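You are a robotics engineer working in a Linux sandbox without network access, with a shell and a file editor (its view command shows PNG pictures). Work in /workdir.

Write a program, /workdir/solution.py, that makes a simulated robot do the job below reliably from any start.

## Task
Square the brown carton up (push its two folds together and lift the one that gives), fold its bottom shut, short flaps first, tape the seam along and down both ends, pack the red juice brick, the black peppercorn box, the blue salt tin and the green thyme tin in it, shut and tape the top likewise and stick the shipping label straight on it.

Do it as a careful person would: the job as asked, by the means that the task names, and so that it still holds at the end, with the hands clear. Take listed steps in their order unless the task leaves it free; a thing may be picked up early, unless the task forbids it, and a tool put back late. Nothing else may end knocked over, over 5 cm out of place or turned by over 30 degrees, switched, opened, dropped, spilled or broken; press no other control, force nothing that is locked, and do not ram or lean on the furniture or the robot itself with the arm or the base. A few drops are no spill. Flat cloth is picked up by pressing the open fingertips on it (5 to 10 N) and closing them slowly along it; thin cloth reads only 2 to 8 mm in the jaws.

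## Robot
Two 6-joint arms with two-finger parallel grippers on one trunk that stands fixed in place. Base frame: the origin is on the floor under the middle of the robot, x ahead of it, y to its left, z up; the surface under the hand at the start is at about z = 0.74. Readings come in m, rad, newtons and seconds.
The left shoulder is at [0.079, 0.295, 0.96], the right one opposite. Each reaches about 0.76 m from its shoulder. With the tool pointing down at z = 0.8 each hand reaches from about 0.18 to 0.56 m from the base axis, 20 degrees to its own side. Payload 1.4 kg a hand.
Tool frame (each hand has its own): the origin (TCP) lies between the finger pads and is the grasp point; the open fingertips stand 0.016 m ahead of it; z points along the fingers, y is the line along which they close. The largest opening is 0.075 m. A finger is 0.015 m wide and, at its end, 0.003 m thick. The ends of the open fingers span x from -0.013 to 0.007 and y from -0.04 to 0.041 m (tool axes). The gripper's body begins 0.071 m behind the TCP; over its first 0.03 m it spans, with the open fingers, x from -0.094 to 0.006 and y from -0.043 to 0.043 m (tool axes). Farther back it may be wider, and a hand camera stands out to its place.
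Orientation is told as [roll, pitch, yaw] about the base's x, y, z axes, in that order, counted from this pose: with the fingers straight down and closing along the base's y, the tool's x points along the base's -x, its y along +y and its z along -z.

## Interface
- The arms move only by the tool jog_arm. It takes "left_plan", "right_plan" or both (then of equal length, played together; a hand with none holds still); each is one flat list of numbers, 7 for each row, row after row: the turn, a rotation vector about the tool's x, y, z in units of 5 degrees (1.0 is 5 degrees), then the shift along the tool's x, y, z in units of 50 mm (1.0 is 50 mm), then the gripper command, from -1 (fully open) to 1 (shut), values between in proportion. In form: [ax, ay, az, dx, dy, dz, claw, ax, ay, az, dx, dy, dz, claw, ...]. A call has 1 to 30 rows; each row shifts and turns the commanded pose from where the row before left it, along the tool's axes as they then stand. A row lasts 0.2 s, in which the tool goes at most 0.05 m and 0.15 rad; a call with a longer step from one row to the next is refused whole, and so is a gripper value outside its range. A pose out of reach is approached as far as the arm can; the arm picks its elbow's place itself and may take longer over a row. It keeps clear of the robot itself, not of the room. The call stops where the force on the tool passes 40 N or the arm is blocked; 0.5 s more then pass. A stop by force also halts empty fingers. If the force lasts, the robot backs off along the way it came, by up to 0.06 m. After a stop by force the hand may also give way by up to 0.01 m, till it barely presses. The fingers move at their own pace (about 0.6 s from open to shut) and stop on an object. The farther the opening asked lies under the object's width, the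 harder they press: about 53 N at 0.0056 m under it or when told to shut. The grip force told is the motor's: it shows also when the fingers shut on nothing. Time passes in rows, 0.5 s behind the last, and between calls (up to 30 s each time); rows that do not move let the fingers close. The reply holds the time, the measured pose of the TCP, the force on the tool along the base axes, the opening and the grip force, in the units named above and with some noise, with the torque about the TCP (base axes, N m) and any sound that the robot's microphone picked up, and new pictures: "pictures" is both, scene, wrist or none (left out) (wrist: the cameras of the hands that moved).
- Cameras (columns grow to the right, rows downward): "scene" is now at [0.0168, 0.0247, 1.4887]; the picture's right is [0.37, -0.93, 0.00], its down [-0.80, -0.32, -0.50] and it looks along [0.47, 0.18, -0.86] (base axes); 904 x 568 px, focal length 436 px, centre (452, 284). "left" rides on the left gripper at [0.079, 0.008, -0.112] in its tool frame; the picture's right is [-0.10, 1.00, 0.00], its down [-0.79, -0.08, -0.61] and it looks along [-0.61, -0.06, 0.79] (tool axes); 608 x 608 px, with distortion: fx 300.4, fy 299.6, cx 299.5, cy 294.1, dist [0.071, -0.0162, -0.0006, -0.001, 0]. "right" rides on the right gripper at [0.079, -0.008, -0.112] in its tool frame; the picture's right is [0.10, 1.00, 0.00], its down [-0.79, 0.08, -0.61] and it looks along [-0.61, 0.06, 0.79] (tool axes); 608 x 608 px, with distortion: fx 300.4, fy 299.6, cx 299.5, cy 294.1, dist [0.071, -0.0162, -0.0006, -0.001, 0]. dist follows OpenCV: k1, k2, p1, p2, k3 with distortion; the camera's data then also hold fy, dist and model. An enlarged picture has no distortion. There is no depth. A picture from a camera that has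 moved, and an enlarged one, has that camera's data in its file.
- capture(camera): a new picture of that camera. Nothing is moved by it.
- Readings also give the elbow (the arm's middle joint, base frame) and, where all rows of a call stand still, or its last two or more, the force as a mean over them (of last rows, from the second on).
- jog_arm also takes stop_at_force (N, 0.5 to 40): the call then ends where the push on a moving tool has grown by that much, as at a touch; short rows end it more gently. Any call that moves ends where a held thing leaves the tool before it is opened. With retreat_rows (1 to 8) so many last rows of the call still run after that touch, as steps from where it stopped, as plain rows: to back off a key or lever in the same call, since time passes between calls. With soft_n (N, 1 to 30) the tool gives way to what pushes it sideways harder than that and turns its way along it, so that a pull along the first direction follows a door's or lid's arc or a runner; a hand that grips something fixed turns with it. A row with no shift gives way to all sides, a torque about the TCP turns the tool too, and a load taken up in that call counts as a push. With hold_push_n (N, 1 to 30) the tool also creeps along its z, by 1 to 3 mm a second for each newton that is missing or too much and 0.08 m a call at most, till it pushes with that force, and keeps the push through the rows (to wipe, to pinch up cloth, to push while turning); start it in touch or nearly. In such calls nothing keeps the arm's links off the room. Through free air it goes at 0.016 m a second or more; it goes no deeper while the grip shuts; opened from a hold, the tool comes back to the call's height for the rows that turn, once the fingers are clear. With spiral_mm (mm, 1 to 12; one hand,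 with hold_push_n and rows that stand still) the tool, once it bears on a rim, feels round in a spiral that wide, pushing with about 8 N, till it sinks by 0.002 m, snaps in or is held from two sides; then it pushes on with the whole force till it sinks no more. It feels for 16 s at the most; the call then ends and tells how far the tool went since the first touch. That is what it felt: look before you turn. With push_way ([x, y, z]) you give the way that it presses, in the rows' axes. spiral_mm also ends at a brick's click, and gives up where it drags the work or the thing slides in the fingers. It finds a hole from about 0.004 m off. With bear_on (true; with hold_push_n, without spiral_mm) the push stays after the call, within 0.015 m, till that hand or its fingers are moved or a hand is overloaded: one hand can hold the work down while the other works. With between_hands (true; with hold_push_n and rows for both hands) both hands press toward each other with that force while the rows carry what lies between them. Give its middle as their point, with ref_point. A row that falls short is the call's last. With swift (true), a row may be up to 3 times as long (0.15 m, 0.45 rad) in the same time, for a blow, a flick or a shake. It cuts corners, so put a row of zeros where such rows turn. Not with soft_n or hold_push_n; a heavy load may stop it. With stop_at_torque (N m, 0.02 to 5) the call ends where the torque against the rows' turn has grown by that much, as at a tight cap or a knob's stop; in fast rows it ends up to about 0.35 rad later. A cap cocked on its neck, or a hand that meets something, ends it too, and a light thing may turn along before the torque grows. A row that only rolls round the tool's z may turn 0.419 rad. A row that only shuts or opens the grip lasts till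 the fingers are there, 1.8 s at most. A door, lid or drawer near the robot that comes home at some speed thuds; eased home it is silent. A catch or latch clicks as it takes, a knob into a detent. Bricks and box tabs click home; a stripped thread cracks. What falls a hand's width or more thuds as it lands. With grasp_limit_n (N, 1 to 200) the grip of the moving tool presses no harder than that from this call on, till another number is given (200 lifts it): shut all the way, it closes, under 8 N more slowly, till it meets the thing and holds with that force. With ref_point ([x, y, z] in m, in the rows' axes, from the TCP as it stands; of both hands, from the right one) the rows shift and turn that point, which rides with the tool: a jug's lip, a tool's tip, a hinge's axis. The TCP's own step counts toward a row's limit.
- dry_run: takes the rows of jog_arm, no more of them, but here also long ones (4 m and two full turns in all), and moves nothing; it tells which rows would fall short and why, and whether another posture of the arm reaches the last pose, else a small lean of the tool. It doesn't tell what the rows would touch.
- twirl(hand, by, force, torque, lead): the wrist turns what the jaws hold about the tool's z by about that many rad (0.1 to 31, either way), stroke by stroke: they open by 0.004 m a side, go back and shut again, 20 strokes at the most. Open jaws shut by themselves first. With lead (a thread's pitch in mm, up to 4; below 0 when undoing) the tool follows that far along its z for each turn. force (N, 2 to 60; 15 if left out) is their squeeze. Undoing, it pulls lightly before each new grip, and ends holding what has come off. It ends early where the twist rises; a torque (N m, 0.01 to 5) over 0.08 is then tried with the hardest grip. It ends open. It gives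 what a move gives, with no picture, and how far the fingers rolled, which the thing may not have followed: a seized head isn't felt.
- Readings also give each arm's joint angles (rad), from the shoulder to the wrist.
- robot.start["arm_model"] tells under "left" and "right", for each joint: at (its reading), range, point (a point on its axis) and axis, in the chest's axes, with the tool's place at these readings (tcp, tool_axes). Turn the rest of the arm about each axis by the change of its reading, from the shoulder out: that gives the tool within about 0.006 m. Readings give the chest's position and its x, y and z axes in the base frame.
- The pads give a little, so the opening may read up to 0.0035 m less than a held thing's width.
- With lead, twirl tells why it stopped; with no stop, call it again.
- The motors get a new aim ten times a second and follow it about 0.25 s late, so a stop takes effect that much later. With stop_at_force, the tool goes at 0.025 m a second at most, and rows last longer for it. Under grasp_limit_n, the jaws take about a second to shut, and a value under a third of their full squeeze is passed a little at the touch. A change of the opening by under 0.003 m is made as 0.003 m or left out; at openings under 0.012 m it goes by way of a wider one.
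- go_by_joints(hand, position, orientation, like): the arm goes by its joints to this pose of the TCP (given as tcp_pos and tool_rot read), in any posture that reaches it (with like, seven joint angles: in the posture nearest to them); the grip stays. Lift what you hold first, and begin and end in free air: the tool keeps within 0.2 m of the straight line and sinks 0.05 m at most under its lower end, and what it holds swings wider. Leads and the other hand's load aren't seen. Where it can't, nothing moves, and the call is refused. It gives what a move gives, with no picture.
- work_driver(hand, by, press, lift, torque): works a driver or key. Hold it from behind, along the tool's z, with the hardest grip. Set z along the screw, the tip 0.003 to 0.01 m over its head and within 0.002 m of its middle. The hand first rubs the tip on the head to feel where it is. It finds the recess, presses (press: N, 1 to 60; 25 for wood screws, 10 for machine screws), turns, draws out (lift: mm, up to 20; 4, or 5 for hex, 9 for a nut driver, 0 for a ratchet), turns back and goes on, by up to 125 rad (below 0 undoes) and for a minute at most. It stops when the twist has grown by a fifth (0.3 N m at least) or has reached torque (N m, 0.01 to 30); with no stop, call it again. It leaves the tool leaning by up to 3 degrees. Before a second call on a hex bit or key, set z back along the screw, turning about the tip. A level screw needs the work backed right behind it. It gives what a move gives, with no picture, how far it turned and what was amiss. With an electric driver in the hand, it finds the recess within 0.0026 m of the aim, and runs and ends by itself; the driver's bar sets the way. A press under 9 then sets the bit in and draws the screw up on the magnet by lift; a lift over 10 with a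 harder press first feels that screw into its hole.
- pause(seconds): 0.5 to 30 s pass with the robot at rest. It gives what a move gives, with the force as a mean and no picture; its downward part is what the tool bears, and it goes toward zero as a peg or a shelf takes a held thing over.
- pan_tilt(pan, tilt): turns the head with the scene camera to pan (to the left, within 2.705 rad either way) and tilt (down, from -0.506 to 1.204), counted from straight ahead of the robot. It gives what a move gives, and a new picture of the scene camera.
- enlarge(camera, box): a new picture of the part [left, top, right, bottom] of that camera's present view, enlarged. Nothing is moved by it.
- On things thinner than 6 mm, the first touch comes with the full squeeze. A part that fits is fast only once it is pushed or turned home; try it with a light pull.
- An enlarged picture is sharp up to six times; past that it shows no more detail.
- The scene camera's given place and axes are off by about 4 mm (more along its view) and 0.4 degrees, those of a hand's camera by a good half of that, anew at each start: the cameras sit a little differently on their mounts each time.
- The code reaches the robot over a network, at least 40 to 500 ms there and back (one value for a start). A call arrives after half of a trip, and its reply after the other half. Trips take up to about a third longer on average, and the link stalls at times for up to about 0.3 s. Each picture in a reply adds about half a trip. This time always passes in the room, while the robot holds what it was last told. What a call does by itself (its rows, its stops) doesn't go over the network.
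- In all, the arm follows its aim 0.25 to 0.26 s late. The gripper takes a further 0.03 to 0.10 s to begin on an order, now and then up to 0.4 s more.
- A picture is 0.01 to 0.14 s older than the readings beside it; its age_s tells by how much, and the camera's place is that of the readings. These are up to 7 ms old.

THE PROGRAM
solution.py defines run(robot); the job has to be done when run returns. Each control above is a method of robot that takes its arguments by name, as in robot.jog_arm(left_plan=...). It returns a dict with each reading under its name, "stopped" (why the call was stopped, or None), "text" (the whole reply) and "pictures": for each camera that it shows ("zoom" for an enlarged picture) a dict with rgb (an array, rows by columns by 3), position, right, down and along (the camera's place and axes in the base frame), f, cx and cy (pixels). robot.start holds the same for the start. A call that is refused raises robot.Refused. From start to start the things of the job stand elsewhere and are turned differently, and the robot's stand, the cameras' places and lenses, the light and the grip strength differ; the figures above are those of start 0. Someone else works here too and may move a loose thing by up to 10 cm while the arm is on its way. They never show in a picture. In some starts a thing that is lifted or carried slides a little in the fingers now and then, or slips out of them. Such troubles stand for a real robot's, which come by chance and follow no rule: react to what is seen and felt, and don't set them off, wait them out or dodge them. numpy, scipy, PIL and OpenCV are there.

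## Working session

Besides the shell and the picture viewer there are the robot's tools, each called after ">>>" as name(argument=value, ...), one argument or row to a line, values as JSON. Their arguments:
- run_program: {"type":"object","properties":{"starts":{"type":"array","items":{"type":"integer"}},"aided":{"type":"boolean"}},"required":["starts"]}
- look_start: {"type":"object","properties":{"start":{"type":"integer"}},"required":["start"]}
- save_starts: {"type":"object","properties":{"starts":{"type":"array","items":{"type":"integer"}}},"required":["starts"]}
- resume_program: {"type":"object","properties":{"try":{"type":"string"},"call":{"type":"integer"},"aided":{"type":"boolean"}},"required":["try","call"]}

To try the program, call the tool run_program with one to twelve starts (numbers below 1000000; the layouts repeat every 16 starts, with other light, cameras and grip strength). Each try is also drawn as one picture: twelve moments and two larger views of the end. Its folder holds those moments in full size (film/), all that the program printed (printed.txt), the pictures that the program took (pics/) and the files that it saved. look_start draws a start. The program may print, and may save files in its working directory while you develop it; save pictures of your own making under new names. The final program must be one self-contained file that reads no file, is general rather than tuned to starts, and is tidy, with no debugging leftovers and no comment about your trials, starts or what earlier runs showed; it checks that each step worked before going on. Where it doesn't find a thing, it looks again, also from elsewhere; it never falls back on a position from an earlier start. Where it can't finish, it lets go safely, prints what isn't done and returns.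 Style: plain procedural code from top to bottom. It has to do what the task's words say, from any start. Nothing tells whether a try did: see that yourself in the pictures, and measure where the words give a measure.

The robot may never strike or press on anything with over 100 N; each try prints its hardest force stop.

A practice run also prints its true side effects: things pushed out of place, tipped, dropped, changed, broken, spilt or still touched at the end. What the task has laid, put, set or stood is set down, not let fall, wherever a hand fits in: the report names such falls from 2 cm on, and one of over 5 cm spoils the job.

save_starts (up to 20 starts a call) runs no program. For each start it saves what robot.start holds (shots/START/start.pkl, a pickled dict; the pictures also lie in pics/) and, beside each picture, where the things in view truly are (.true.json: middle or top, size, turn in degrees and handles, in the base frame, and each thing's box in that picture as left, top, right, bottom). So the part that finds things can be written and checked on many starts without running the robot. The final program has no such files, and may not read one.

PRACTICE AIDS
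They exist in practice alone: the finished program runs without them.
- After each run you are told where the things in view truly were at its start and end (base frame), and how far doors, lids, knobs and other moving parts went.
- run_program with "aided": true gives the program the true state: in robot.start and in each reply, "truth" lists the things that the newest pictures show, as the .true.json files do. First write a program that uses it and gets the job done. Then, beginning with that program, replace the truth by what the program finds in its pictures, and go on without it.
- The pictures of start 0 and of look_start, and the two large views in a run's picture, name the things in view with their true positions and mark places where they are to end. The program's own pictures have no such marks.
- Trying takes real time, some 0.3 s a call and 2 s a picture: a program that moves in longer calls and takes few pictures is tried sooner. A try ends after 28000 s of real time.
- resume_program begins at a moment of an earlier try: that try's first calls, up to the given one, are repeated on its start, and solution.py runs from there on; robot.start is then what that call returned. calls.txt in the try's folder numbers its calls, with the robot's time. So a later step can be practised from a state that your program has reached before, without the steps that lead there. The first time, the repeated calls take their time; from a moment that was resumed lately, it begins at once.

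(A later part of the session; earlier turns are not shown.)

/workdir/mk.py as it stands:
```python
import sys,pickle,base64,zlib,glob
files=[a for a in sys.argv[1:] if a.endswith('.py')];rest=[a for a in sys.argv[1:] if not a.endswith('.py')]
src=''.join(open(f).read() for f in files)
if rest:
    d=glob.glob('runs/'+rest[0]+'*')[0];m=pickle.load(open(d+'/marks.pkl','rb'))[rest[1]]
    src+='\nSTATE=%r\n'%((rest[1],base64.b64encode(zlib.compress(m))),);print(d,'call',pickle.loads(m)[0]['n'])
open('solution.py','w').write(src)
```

```bash
cd /workdir && ls && wc -l src/*.py && cat b.sh && cat mm.sh && cat tr.sh
```

```text
b.sh
cal.pkl
dev.py
dg.sh
dv.py
e1.py
e_.py
ed.py
fd.py
fl2.py
fl_.py
g88_107.jpg
g88_111.jpg
g89_107.jpg
g89_111.jpg
gun0.py
job1.py
job1_old.py
l.sh
label1.py
last.sh
lg.sh
lib2.py
ll.sh
log.txt
m.png
m.sh
marks.pkl
mk.py
mm.sh
mock.py
mont.py
nf.py
o.py
off.py
old
p1.py
p2.py
pack1.py
pics
pr2_.py
pr3_.py
pr_.py
q.sh
r.sh
rl.sh
runs
see1.py
shots
solution.py
sq.sh
src
st1.py
start0
t1.py
t10.py
t11.py
t12.py
t13.py
t14.py
t15.py
t16.py
t17.py
t2.py
t2_.py
t3.py
t4.py
t5.py
t6.py
t7.py
t8.py
t_.py
tab.py
tape1.py
tr.sh
v
x16.py
x17.py
x20.py
x21.py
x30.py
x31.py
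x32.py
x33.out
x33.py
x34.py
x35.py
x36.py
x37.py
x38.py
x40.py
x41.py
x42.py
x43.py
x50.py
x51.py
x52.py
x53.py
x54.py
   311 src/a_arm.py
   134 src/b_see.py
   177 src/c_find.py
   269 src/d_square.py
    71 src/e_gun.py
   222 src/f_fold.py
   110 src/g_tape.py
   193 src/h_pack.py
    52 src/i_label.py
    76 src/i_room.py
    41 src/j_run.py
    49 src/z_dev.py
  1705 total
# b.sh [last step] [run mark]
L=${1:-99}; [ $# -gt 0 ] && shift; python mk.py src/*.py "$@"; sed -i "s/^LAST = 99/LAST = $L/" solution.py; python -m pyflakes solution.py 2>/dev/null; python -c "import solution"
# mm.sh mark last run... : mock runs, two at a time, one line each
m=$1; l=$2; shift; shift
printf '%s\n' "$@" | OMP_NUM_THREADS=1 OPENBLAS_NUM_THREADS=1 xargs -P2 -I{} sh -c "python mock.py {} $m $l > /tmp/mock_{}.txt 2>&1"
for r in "$@"; do echo "$r: $(sed 's/  */ /g; s/\[ /[/g; s/ \]/]/g' /tmp/mock_$r.txt | grep -v ^Stopped | tr '\n' '|' | cut -c1-${W:-900})"; done
# tr.sh run : troubles of each start, with the step they came in
for d in runs/$1_start*; do echo "${d##*start}: $(awk '/^BEGIN/{s=$2" "$3" "$4; sub(/ [0-9]+.*/,"",s)} /^STEP/{n[s]++} /^TROUBLE|^UNREACH/{t=$0; sub(/TROUBLE /,"",t); sub(/; the commanded.*/,"",t); sub(/stopped in row [0-9]* /,"",t); if(s!=p){printf "[%s] ",s;p=s}; printf "%d:%s| ", NR, substr(t,1,52)}' $d/log.txt | cut -c1-${2:-600})"; done
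```

```bash
cd /workdir && cat src/a_arm.py
```

```text
import itertools
import re
import cv2
import numpy as np
from scipy.spatial.transform import Rotation
HANDS = ('left', 'right')
OTHER = {'left': 'right', 'right': 'left'}
TABLE = 0.74
D = np.pi / 180
S = {}
class Failed(Exception): pass
def V(*a): return np.array(a, float)
X, Y, Z = np.eye(3)
DOWN = np.diag([-1., 1., -1.])
def norm(v): return np.linalg.norm(v, axis=-1)
def unit(v): return np.asarray(v, float) / norm(v)[..., None]
def expm(w): return cv2.Rodrigues(np.asarray(w, float))[0]
def logm(R): return Rotation.from_matrix(R).as_rotvec()
def rx(a): return expm(X * a)
def ry(a): return expm(Y * a)
def rz(a): return expm(Z * a)
def wrap(a): return (a + np.pi) % (2 * np.pi) - np.pi
def heading(v): return np.arctan2(v[1], v[0])
def level(a): return V(np.cos(a), np.sin(a), 0)
def axes(z, x):
    z = unit(z); x = unit(np.asarray(x, float) - np.dot(x, z) * z)
    return np.column_stack([x, np.cross(z, x), z])
def frame(R, p):
    T = np.eye(4); T[:3, :3] = R; T[:3, 3] = p
    return T
def inv(T): return frame(T[:3, :3].T, -T[:3, :3].T @ T[:3, 3])
def at(T, *p): return np.asarray(p[0] if len(p) == 1 else p, float) @ T[:3, :3].T + T[:3, 3]
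def shifted(T, d): return frame(T[:3, :3], T[:3, 3] + d)
def between(a, b, t): return frame(a[:3, :3] @ expm(logm(a[:3, :3].T @ b[:3, :3]) * t), a[:3, 3] + (b[:3, 3] - a[:3, 3]) * t)
# ---- the arms; a pose is the frame of the fingertips
BASE = {'left': V(0.06, 0.3, 0.96), 'right': V(0.06, -0.3, 0.96)}
UPPER, FORE, FORE_BEND, LINK = 0.264, np.hypot(0.245, 0.06), np.arctan2(0.06, 0.245), 0.074
TCP = V(0, 0, -0.016)
WRIST = V(-0.044, 0, -0.1823)
LOW = V(-2.58, -1.535, 0.035, -1.535, -1.535, -2.059)
HIGH = V(2.58, 2.059, 3.054, 1.535, 1.535, 2.059)
STIFF = V(80, 80, 80, 10, 10, 10)
SAG = 0.12
S['fix'] = {h: np.zeros(24) for h in HANDS}
def dot(a, b): return np.sum(a * b, -1)
def ideal_joints(hand, T):
    T = np.asarray(T); x, z = T[..., :3, 0], T[..., :3, 2]
    w = T[..., :3, 3] + T[..., :3, :3] @ WRIST - BASE[hand]
    turn = np.arctan2(w[..., 1], w[..., 0])
    out = np.stack([np.cos(turn), np.sin(turn), 0 * turn], -1)
    swing = np.arcsin(np.clip(dot(z, np.cross(Z, out)), -1, 1))
    dip = np.arctan2(-z[..., 2], dot(z, out))
    r, h = dot(w, out) - 0.02 - LINK * np.cos(dip), w[..., 2] + LINK * np.sin(dip)
    d = np.hypot(r, h)
    bend = np.arccos(np.clip((d * d - UPPER ** 2 - FORE ** 2) / (2 * UPPER * FORE), -1, 1))
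    shoulder = np.arctan2(r, h) - np.arctan2(FORE * np.sin(bend), UPPER + FORE * np.cos(bend))
    x0 = -np.sin(dip)[..., None] * out - np.cos(dip)[..., None] * Z
    q = np.stack([turn, shoulder, bend + FORE_BEND, wrap(dip + np.pi / 2 - shoulder - bend - FORE_BEND), swing, np.arctan2(dot(np.cross(x0, x), z), dot(x0, x))], -1)
    return q, d
def ideal_links(hand, q):
    q = np.asarray(q, float)[..., None]; c, s = np.cos, np.sin
    out = c(q[..., 0, :]) * X + s(q[..., 0, :]) * Y
    lean = lambda a: s(a) * out + c(a) * Z
    a = q[..., 1, :] + q[..., 2, :]; b = a + q[..., 3, :]
    shoulder = BASE[hand] + 0.02 * out
    elbow = shoulder + UPPER * lean(q[..., 1, :])
    f = elbow + FORE * lean(a - FORE_BEND); w = f + LINK * lean(b)
    z = lean(b) * c(q[..., 4, :]) + np.cross(Z, out) * s(q[..., 4, :]); x0 = lean(b + np.pi / 2)
    x = x0 * c(q[..., 5, :]) + np.cross(z, x0) * s(q[..., 5, :])
    T = np.zeros(q.shape[:-2] + (4, 4)); T[..., 3, 3] = 1
    T[..., :3, :3] = np.stack([x, np.cross(z, x), z], -1); T[..., :3, 3] = w - T[..., :3, :3] @ WRIST
    balls = [shoulder + (elbow - shoulder) * t for t in (0.5, 0.75, 1)] + [f - t * lean(a) for t in (0.22, 0.16, 0.11, 0.055, 0)] + [w - 0.062 * x0, (w + f) / 2 - 0.03 * x0]
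    return T, np.stack(balls, -2)
ARM_RADII = V(0.06, 0.06, 0.05, 0.08, 0.045, 0.042, 0.04, 0.044, 0.04, 0.034)
def nudge(x): return frame(expm(x[:3]), x[3:])
def slack(q, fix):
    """How far the joints truly stand from their readings: a fixed part and the sag under the arm's weight."""
    a = q[..., 1] + q[..., 2]; b = a + q[..., 3]
    wrist = 1.1 * np.sin(b); elbow = wrist + 4.4 * np.sin(a - FORE_BEND)
    load = np.stack([0 * a, elbow + 7.8 * np.sin(q[..., 1]), elbow, wrist, 0.43 * np.cos(b) * np.sin(q[..., 4]), 0 * a], -1)
    return fix[:6] + (SAG + fix[6:12]) * load / STIFF
def seat(hand, fix): return shifted(nudge(fix[12:18]), BASE[hand] - expm(fix[12:15]) @ BASE[hand])
def links(hand, q, fix=None):
    """True poses for joint readings, and the middles of the balls that cover the arm."""
    fix = S['fix'][hand] if fix is None else fix; q = np.asarray(q, float)
    T, arm = ideal_links(hand, q + slack(q, fix)); B = seat(hand, fix)
    return B @ T, at(B, arm)
def fk(hand, q): return links(hand, q)[0]
def ik(hand, T):
    """Joint readings for true poses, and how far (rad) they keep from the arm's limits."""
    q, d = ideal_joints(hand, inv(seat(hand, S['fix'][hand])) @ np.asarray(T)); q = q - slack(q - slack(q, S['fix'][hand]), S['fix'][hand])
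    return q, np.minimum(np.minimum(q - LOW, HIGH - q).min(-1), (UPPER + FORE - d) * 10)
FINGER = np.array([(0.002, 0.001, -0.003, 0.003), (-0.008, 0.001, -0.003, 0.003), (0.001, 0.002, -0.016, 0.004), (-0.014, 0.002, -0.016, 0.004), (0, 0.003, -0.031, 0.005), (-0.022, 0.003, -0.031, 0.005),
                   (-0.002, 0.007, -0.051, 0.008), (-0.02, 0.007, -0.051, 0.008), (-0.038, 0.007, -0.051, 0.008), (-0.058, 0.009, -0.066, 0.01), (-0.006, 0.014, -0.076, 0.014), (-0.04, 0.014, -0.076, 0.014), (-0.078, 0.012, -0.079, 0.013)])
PALM = np.array([(-0.044, 0, -0.182, 0.033), (-0.044, 0, -0.146, 0.031), (0.085, 0, -0.138, 0.02), (0.055, 0, -0.143, 0.013), (0.033, 0, -0.145, 0.012), (0.01, 0, -0.147, 0.012)]
                + [(x, y, -0.103, 0.017) for x in (-0.078, -0.044, -0.01) for y in (-0.028, 0, 0.028)])
def hand_balls(width, held=None):
    one = FINGER + V(0, width / 2, 0, 0)
    return np.vstack([np.stack([one, one * V(1, -1, 1, 1)], 1).reshape(-1, 4), PALM] + ([] if held is None else [held]))
def balls(hand, q, width=None, fix=None):
    T, arm = links(hand, q, fix)
    b = hand_balls(S['width'][hand] if width is None else width, S['held'][hand] if fix is None else None)
    return np.concatenate([b[:, :3] @ np.swapaxes(T[..., :3, :3], -1, -2) + T[..., None, :3, 3], arm], -2), np.r_[b[:, 3], ARM_RADII]
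def carry(hand, T, b): S['held'][hand] = None if b is None else np.column_stack([at(T, b[:, :3]), b[:, 3]])
def box(T, *size): return T, V(*size) / 2
def box_gap(b, P):
    d = np.abs((P - b[0][..., None, :3, 3]) @ b[0][..., :3, :3]) - b[1]
    return norm(np.maximum(d, 0)) + np.minimum(d.max(-1), 0)
# The robot keeps its arms out of this box, as they stand by their readings.
BODY = box(frame(np.eye(3), (0, 0, 0.8)), 0.318, 0.876, 0.19)
AS_READ = np.r_[np.zeros(6), np.full(6, -SAG), np.zeros(12)]
def off_body(hand, q, width=None):
    P, r = balls(hand, q, width, AS_READ)
    return (box_gap(BODY, P) - r).min(-1)
def gap(hand, q, width=None, touch=(), skip=(), tips=16, other=None, carton=None):
    """The least room (m) round the arm. The fingertips may touch the things in touch; those in skip don't count."""
    P, r = balls(hand, q, width); least = np.full(P.shape[:-2], 1.0)
    for name, boxes in {**S['things'], **({'carton': carton} if carton else {})}.items():
        if name in skip: continue
        k = tips if name in touch else 0
        for b in boxes: least = np.minimum(least, (box_gap(b, P[..., k:, :]) - r[k:]).min(-1))
    if 'arm' not in skip:
        O, o = balls(OTHER[hand], np.reshape([joints(OTHER[hand]), S['aim'][OTHER[hand]]] if other is None else other, (-1, 6))); O, o = O.reshape(-1, 3), np.tile(o, len(O))
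        d2 = dot(P, P)[..., None] + dot(O, O) - 2 * P @ O.T
        least = np.minimum(least, (np.sqrt(np.maximum(d2, 0)) - r[:, None] - o).min((-1, -2)) - S['apart'])
    n = len(r) - len(ARM_RADII)
    own = norm(P[..., :n, None, :] - P[..., None, n:n + 3, :]) - r[:n, None] - 0.05; shoulders = norm(P[..., :n, None, :] - np.array(list(BASE.values()))) - r[:n, None] - 0.068
    return np.min([least, own.min((-1, -2)), shoulders.min((-1, -2)), off_body(hand, q, width)], 0)
def jacobian(hand, q, point=V(0, 0, 0)):
    T = fk(hand, q + 1e-4 * np.vstack([np.zeros(6), np.eye(6)]))
    p = T[:, :3, 3] + T[:, :3, :3] @ point
    return np.hstack([p[1:] - p[0], logm(T[1:, :3, :3] @ T[0, :3, :3].T)]).T / 1e-4
def give(hand, q, force, point=V(0, 0, 0)):
    """How far the soft joints yield while the hand pushes with this force, short of where the robot deems the arm blocked."""
    J = jacobian(hand, q, point)[:3]; yielded = J.T @ force / STIFF
    return yielded * min(1, 0.1 / (norm(J @ yielded) + 1e-9))
def droop(hand, Q):
    """How far the joints yield under what the hand holds."""
    return np.array([give(hand, q, *S['load'][hand]) if S['load'][hand] else 0 * q for q in Q])
def felt(hand, point=V(0, 0, 0)):
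    q = joints(hand)
    return np.linalg.lstsq(jacobian(hand, q, point)[:3].T / STIFF[:, None], S['aim'][hand] - q, rcond=None)[0]
# ---- calls
def reading(hand):
    r = S['last']; R = Rotation.from_euler('xyz', r[hand + '_tool_rot']).as_matrix() @ DOWN
    return frame(R, r[hand + '_tcp_pos'] - R @ TCP)
def pose(hand): return fk(hand, joints(hand))
def tip(hand): return pose(hand)[:3, 3]
def joints(hand): return ideal_joints(hand, reading(hand))[0]
def opening(hand): return S['last'][hand + '_opening']
def begin(robot):
    S.update(robot=robot, last=robot.start, n=0, apart=0.005, missed=[], busy=[], heard='', adrift=set(), held={h: None for h in HANDS}, load={h: None for h in HANDS}, taken={h: None for h in HANDS}, rng=np.random.default_rng(0), head=np.zeros(6), at={}, kind={}, taped=np.zeros(2, bool))
    S['mount'] = {h: inv(reading(h)) @ camera_frame(robot.start['pictures'][h]) for h in HANDS if h in robot.start['pictures']}; S['size'] = 904, 568
    S['aim'], S['sent'] = [{h: joints(h) for h in HANDS} for _ in range(2)]
    S['width'] = {h: min(opening(h), 0.075) for h in HANDS}
    S['things'] = {'table': [box(frame(np.eye(3), (0.5, 0, TABLE - 0.1)), 3, 3, 0.2)], 'plate': [box(frame(np.eye(3), (0, 0, 0.87)), 0.314, 0.82, 0.05)],
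                   'mast': [box(frame(np.eye(3), (-0.04, 0, 1.25)), 0.08, 0.08, 0.7)]}
def call(name, **kw):
    S['n'] += 1  # dev
    try: r = getattr(S['robot'], name)(**kw)
    except S['robot'].Refused as error: raise Failed('the robot refuses: %s' % error)
    if 'left_tcp_pos' in r: S['last'] = r
    S['heard'] += ' '.join(re.findall('heard:(.*)', r['text']))
    truth()  # dev
    return r
def note(hand, sent): S['sent'][hand] = sent; S['aim'][hand] = sent - droop(hand, [sent - droop(hand, [sent])[0]])[0]
def play(ways, speed=0.24, widths=None, rest=0, **kw):
    """Send the arms' aims through lists of joint angles of equal length."""
    S['width'].update(widths or {})
    ways = {h: np.vstack([S['sent'][h], np.clip(w + droop(h, w), LOW + V(0, 0, 0.4, 0, 0, 0) + 0.02, HIGH - 0.02)]) for h, w in ways.items()}
    n = len(next(iter(ways.values()))); fine = np.linspace(0, n - 1, 8 * n - 7)
    along = lambda w, t: np.stack([np.interp(t, np.arange(n), c) for c in w.T], -1)
    cost = np.full(len(fine) - 1, 1e-6)
    for h, w in ways.items():
        Q = along(w, fine); T = fk(h, Q)
        turn = norm(logm(np.swapaxes(T[:-1, :3, :3], 1, 2) @ T[1:, :3, :3]))
        cost = np.max([cost, norm(np.diff(T[:, :3, 3] + T[:, :3, :3] @ TCP, axis=0)) / 0.2 / speed, turn / min(0.14, speed * 1.2), np.abs(np.diff(Q, axis=0)).max(1) / 0.2], 0)
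    total = np.r_[0, np.cumsum(cost)]
    times = np.r_[np.interp(np.linspace(0, total[-1], int(np.ceil(total[-1] * 1.03)) + 1), total, fine), [n - 1] * rest]
    ways = {h: along(w, times) for h, w in ways.items()}
    for i in range(0, len(times) - 1, 30):
        plans = {}
        for h, w in ways.items():
            T = ideal_links(h, w[i:i + 31])[0] @ frame(np.eye(3), TCP); step = np.linalg.inv(T[:-1]) @ T[1:]
            claw = np.full(len(step), np.clip(1 - S['width'][h] / 0.0375, -1, 1))
            plans[h + '_plan'] = np.column_stack([logm(step[:, :3, :3]) / (5 * D), step[:, :3, 3] / 0.05, claw]).ravel().tolist()
        r = call('jog_arm', **plans, **kw)
        for h, w in ways.items(): note(h, w[i:i + 31][-1])
        extra = [l for l in r['text'].split('\n') if not l.startswith(('t:', 'left_', 'right_', 'chest', 'head', 'stops so far', 'left joints', 'right joints'))]  # dev
        P('#%d t=%.1f' % (S['n'], r['t']), ' | '.join('%s p=%s F=%s o=%.4f' % (h[0], tip(h), np.round(felt(h), 1), opening(h)) for h in ways), *extra)  # dev
        if r['stopped'] or 'out of reach' in r['text']:
            P('!!', r['stopped'], *[(np.round(w[i], 2), np.round(w[min(i + int(re.search(r'row (\d+)', r['stopped'] or r['text'])[1]), len(w) - 1)], 2), np.round(joints(h), 2), r[h + '_joint angles']) for h, w in ways.items() if r['stopped']])  # dev
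            bearing = {h: [S['aim'][h]] for h in HANDS if h not in ways and norm(felt(h)) > 3}
            row = min(i + int(re.search(r'row (\d+)', r['stopped'] or r['text'])[1]), len(times) - 1)
            for h in HANDS if r['stopped'] else ways: note(h, joints(h) if r['stopped'] else ways[h][row - ("robot's body" in r['text'])]); S['adrift'].add(h)
            P('   ft', *[S['last'][h + '_ft_force'] for h in HANDS])  # dev
            if 'left the tool' in r['text'] and all(S['held'][h] is None for h in ways):
                if bearing: play(bearing)
                return play({h: w[row:] for h, w in ways.items()}, speed, **kw)
            short = re.search(r'short by ([\d.]+) m and ([\d.]+) rad', r['text'])
            if r['stopped'] or not short or float(short[1]) > 0.01 or float(short[2]) > 0.15:
                S['apart'] += 0.008 * ('other arm' in r['text'])
                raise Failed(r['stopped'] or 'out of reach')
            return play({h: w[row + 1:] for h, w in ways.items()}, speed, **kw) if row + 1 < len(times) else r
    return r
def line(hand, poses, start=None, step=0.012):
    """Joint angles along straight lines through the poses."""
    way, a = [], fk(hand, S['aim'][hand]) if start is None else start
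    for b in poses:
        n = int(max(norm(b[:3, 3] - a[:3, 3]) / step, norm(logm(a[:3, :3].T @ b[:3, :3])) / 0.08)) + 1
        way += [between(a, b, (k + 1) / n) for k in range(n)]; a = b
    q, m = ik(hand, way)
    if m.min() < 0: P('UNREACHABLE', hand, q[m.argmin()], m.min())  # dev
    return q
def go(hand, *poses, speed=0.1, width=None, **kw):
    return play({hand: line(hand, poses)}, speed, None if width is None else {hand: width}, **kw)
def jaws(hand, width, **kw): return play({hand: [S['aim'][hand]]}, widths={hand: width}, **kw)
def bear(hand, T, force=0 * Z, point=0 * Z):
    """The aims with which the hand stands at these poses while it pushes with these forces, or with less where the aims would lie in the robot's body."""
    q = ik(hand, np.reshape(T, (-1, 4, 4)))[0]; aims = [a + np.outer(np.linspace(1, 0.4, 7), give(hand, a, f, point)) for a, f in zip(q, np.broadcast_to(force, (len(q), 3)))]
    return [Q[np.minimum(off_body(hand, Q), 0.004).argmax()] for Q in aims]
def push(hand, T, force, speed=0.06, point=0 * Z, **kw): return play({hand: bear(hand, T, force, point)}, speed, **kw)
def servo(hand, T, times=2, speed=0.06, limit=15):
    """Go to a pose, making up for what the joints lag, with no more than this force."""
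    goal = ik(hand, T)[0]; off = S['aim'][hand] - joints(hand)
    for i in range(times):
        if i: off = S['aim'][hand] - goal + 0.9 * (goal - joints(hand))
        force = norm(np.linalg.lstsq(jacobian(hand, goal)[:3].T / STIFF[:, None], off, rcond=None)[0])
        play({hand: [goal + off * min(1, limit / (force + 1e-9))]}, speed)
def route(hand, a, b, room=0.025, **kw):
    """A free way through joint space from a to b; near its ends it may be as tight as they are."""
    ends = gap(hand, np.array([a, b]), **kw); rng = S['rng']
    def free(u, v):
        Q = np.linspace(u, v, int(np.abs(u - v).max() / 0.04) + 2)
        need = np.minimum(room, np.minimum(ends[0] - 0.002 + 0.05 * norm(Q - a), ends[1] - 0.002 + 0.05 * norm(Q - b)))
        return (gap(hand, Q, **kw) >= need).all()
    if free(a, b): return [b]
    trees = [[(a, None)], [(b, None)]]
    def trace(node): return [] if node is None else trace(node[1]) + [node[0]]
    for k in range(1200):
        one, two = trees[k % 2], trees[1 - k % 2]
        goal = np.clip(a + (b - a) * rng.random() + rng.normal(size=6) * rng.choice([0.2, 0.5, 1.0]) + V(0, -0.2, 0, 0, 0, 0), LOW + V(0.1, 0.8, 0.7, 0.1, 0.3, 0.1), HIGH - V(0.1, 0.1, 0.3, 0.1, 0.3, 0.1))
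        near = min(one, key=lambda n: norm(n[0] - goal)); q = near[0] + (goal - near[0]) * min(1, 0.5 / norm(goal - near[0]))
        if not free(near[0], q): continue
        one.append((q, near)); meet = min(two, key=lambda n: norm(n[0] - q))
        if free(q, meet[0]):
            way = trace(one[-1]) + trace(meet)[::-1]; way = way[::-1] if k % 2 else way
            for _ in range(30):
                way = [p for u, v in zip(way, way[1:]) for p in ([u, (u + v) / 2] if len(way) < 6 else [u])] + [b]
                i, j = sorted(rng.choice(len(way), 2, replace=False))
                if j > i + 1 and free(way[i], way[j]): way = way[:i + 1] + way[j:]
            return way[1:]
    if room > 0.005: return route(hand, a, b, room / 2.5, **kw)
    P('TROUBLE route', np.round(a, 2), np.round(b, 2), ends, why(hand, fk(hand, np.array([a, b])), 0.02, **kw), [f.name for f in __import__('traceback').extract_stack()[-5:-2]])  # dev
    raise Failed('no free way for the %s hand' % hand)
def travel(hand, goal, width=None, speed=0.24, **kw):
    q = ik(hand, goal)[0] if np.ndim(goal) == 2 else goal
    wide = max(S['width'][hand], width or 0) if width is None or norm(q - S['aim'][hand]) < 0.8 else width
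    play({hand: route(hand, S['aim'][hand], q, width=wide, **kw)}, speed, None if width is None else {hand: width})
    if hand in S['adrift']: settle(hand, S['sent'][hand]); S['adrift'].remove(hand)
def settle(hand, q):
    """Tell the robot outright where the hand is to stand, as rows only say how it moves."""
    T = ideal_links(hand, q)[0]; turn = Rotation.from_matrix(T[:3, :3] @ DOWN).as_euler('xyz')
    call('go_by_joints', hand=hand, position=at(T, TCP).tolist(), orientation=turn.tolist(), like=list(S['last'][hand + '_joint angles'])); note(hand, q)
    P('sync', hand, np.round(felt(hand), 1), S['last']['t'], S['last']['text'][:150])  # dev
def ways(make, *ranges):
    """The lists of poses that make gives for all settings, and a small price for those that come later in their ranges."""
    index = list(itertools.product(*[range(len(r)) for r in ranges]))
    WHICH.append([[r[i] for r, i in zip(ranges, k)] for k in index])  # dev
    return np.array([make(*[r[i] for r, i in zip(ranges, k)]) for k in index]), np.sum(index, 1) * 3e-4, WHICH[-1]
def pick(hand, T, options, enough=0.02, force=None, **kw):
    """The best of these ways, laid into the frame T, and its room and reach as a share of enough; a force must not bend the wrist too far."""
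    poses = T @ options[0]; q, m = ik(hand, poses)
    score = np.minimum(m.min(1) * 0.1, (1.5 - np.abs(np.diff(q, axis=1)).max((1, 2), initial=0)) * 0.1); ok = score > 0
    if ok.any(): score[ok] = np.minimum(score[ok], gap(hand, q[ok], **kw).min(1))
    if force is not None: score[ok] = np.minimum(score[ok], [0.07 * (0.22 - norm(force @ jacobian(hand, Q[len(Q) // 2])[:3] / STIFF)) for Q in q[ok]])
    score = np.minimum(score, enough) - ~ok; k = (score - options[1]).argmax()
    if not S.get('quiet'): P('  chose', hand, options[2][k], round(score[k], 4), why(hand, poses[k], enough, **kw))  # dev
    return poses[k], score[k] / enough
def aim_axes(lean, toward, camera):
    """Fingers tilted by lean from straight down toward a heading, with the camera on the side of another heading."""
    return expm(level(toward - np.pi / 2) * lean) @ rz(camera + np.pi) @ DOWN
def tool(lean, toward, camera, *p):
    """A pose with the fingers tilted from straight down toward a heading, and the camera so far round from that heading, in degrees."""
    return frame(aim_axes(lean * D, toward * D, (toward + camera) * D), p[0] if len(p) == 1 else p)
def place(x, y, turn): return frame(rz(turn), V(x, y, TABLE))
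CORNERS = np.array(list(itertools.product((-1, 1), repeat=3)), float)
GRID = np.array(list(itertools.product(np.linspace(-1, 1, 7), np.linspace(-1, 1, 5), [0])))
def clearance(boxes, own='carton'):
    """The least room between these boards and the other things."""
    P = np.vstack([at(T, GRID * half) for T, half in boxes])
    others = [b for name, group in S['things'].items() if name != own for b in group[name == 'table':]]
    O = np.vstack([at(T, CORNERS * half) for T, half in others])
    return min([box_gap(b, P).min() for b in others] + [box_gap(b, O).min() for b in boxes])
def inside(P):
    """How far these points keep from the table's edges."""
    return (TOP[1][:2] - np.abs(at(inv(S['at']['table']), P)[..., :2])).min()
def search(rate, choices, prices):
    """The choice with the best rating less its price; a rating is 1 at most."""
    best = -np.inf, None
    quiet = S.get('quiet'); S['quiet'] = True  # dev
    for k in np.argsort(prices):
        if 1 - prices[k] <= best[0]: break
        worst = 1
        for r in rate(choices[k]):
            worst = min(worst, r)
            if worst - prices[k] <= best[0]: break
        else: best = worst - prices[k], choices[k], worst
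    S['quiet'] = quiet  # dev
    if not quiet: P('  search', np.round(best[2], 2), 'price %.2f' % (best[2] - best[0]))  # dev
    return best[1:]
```

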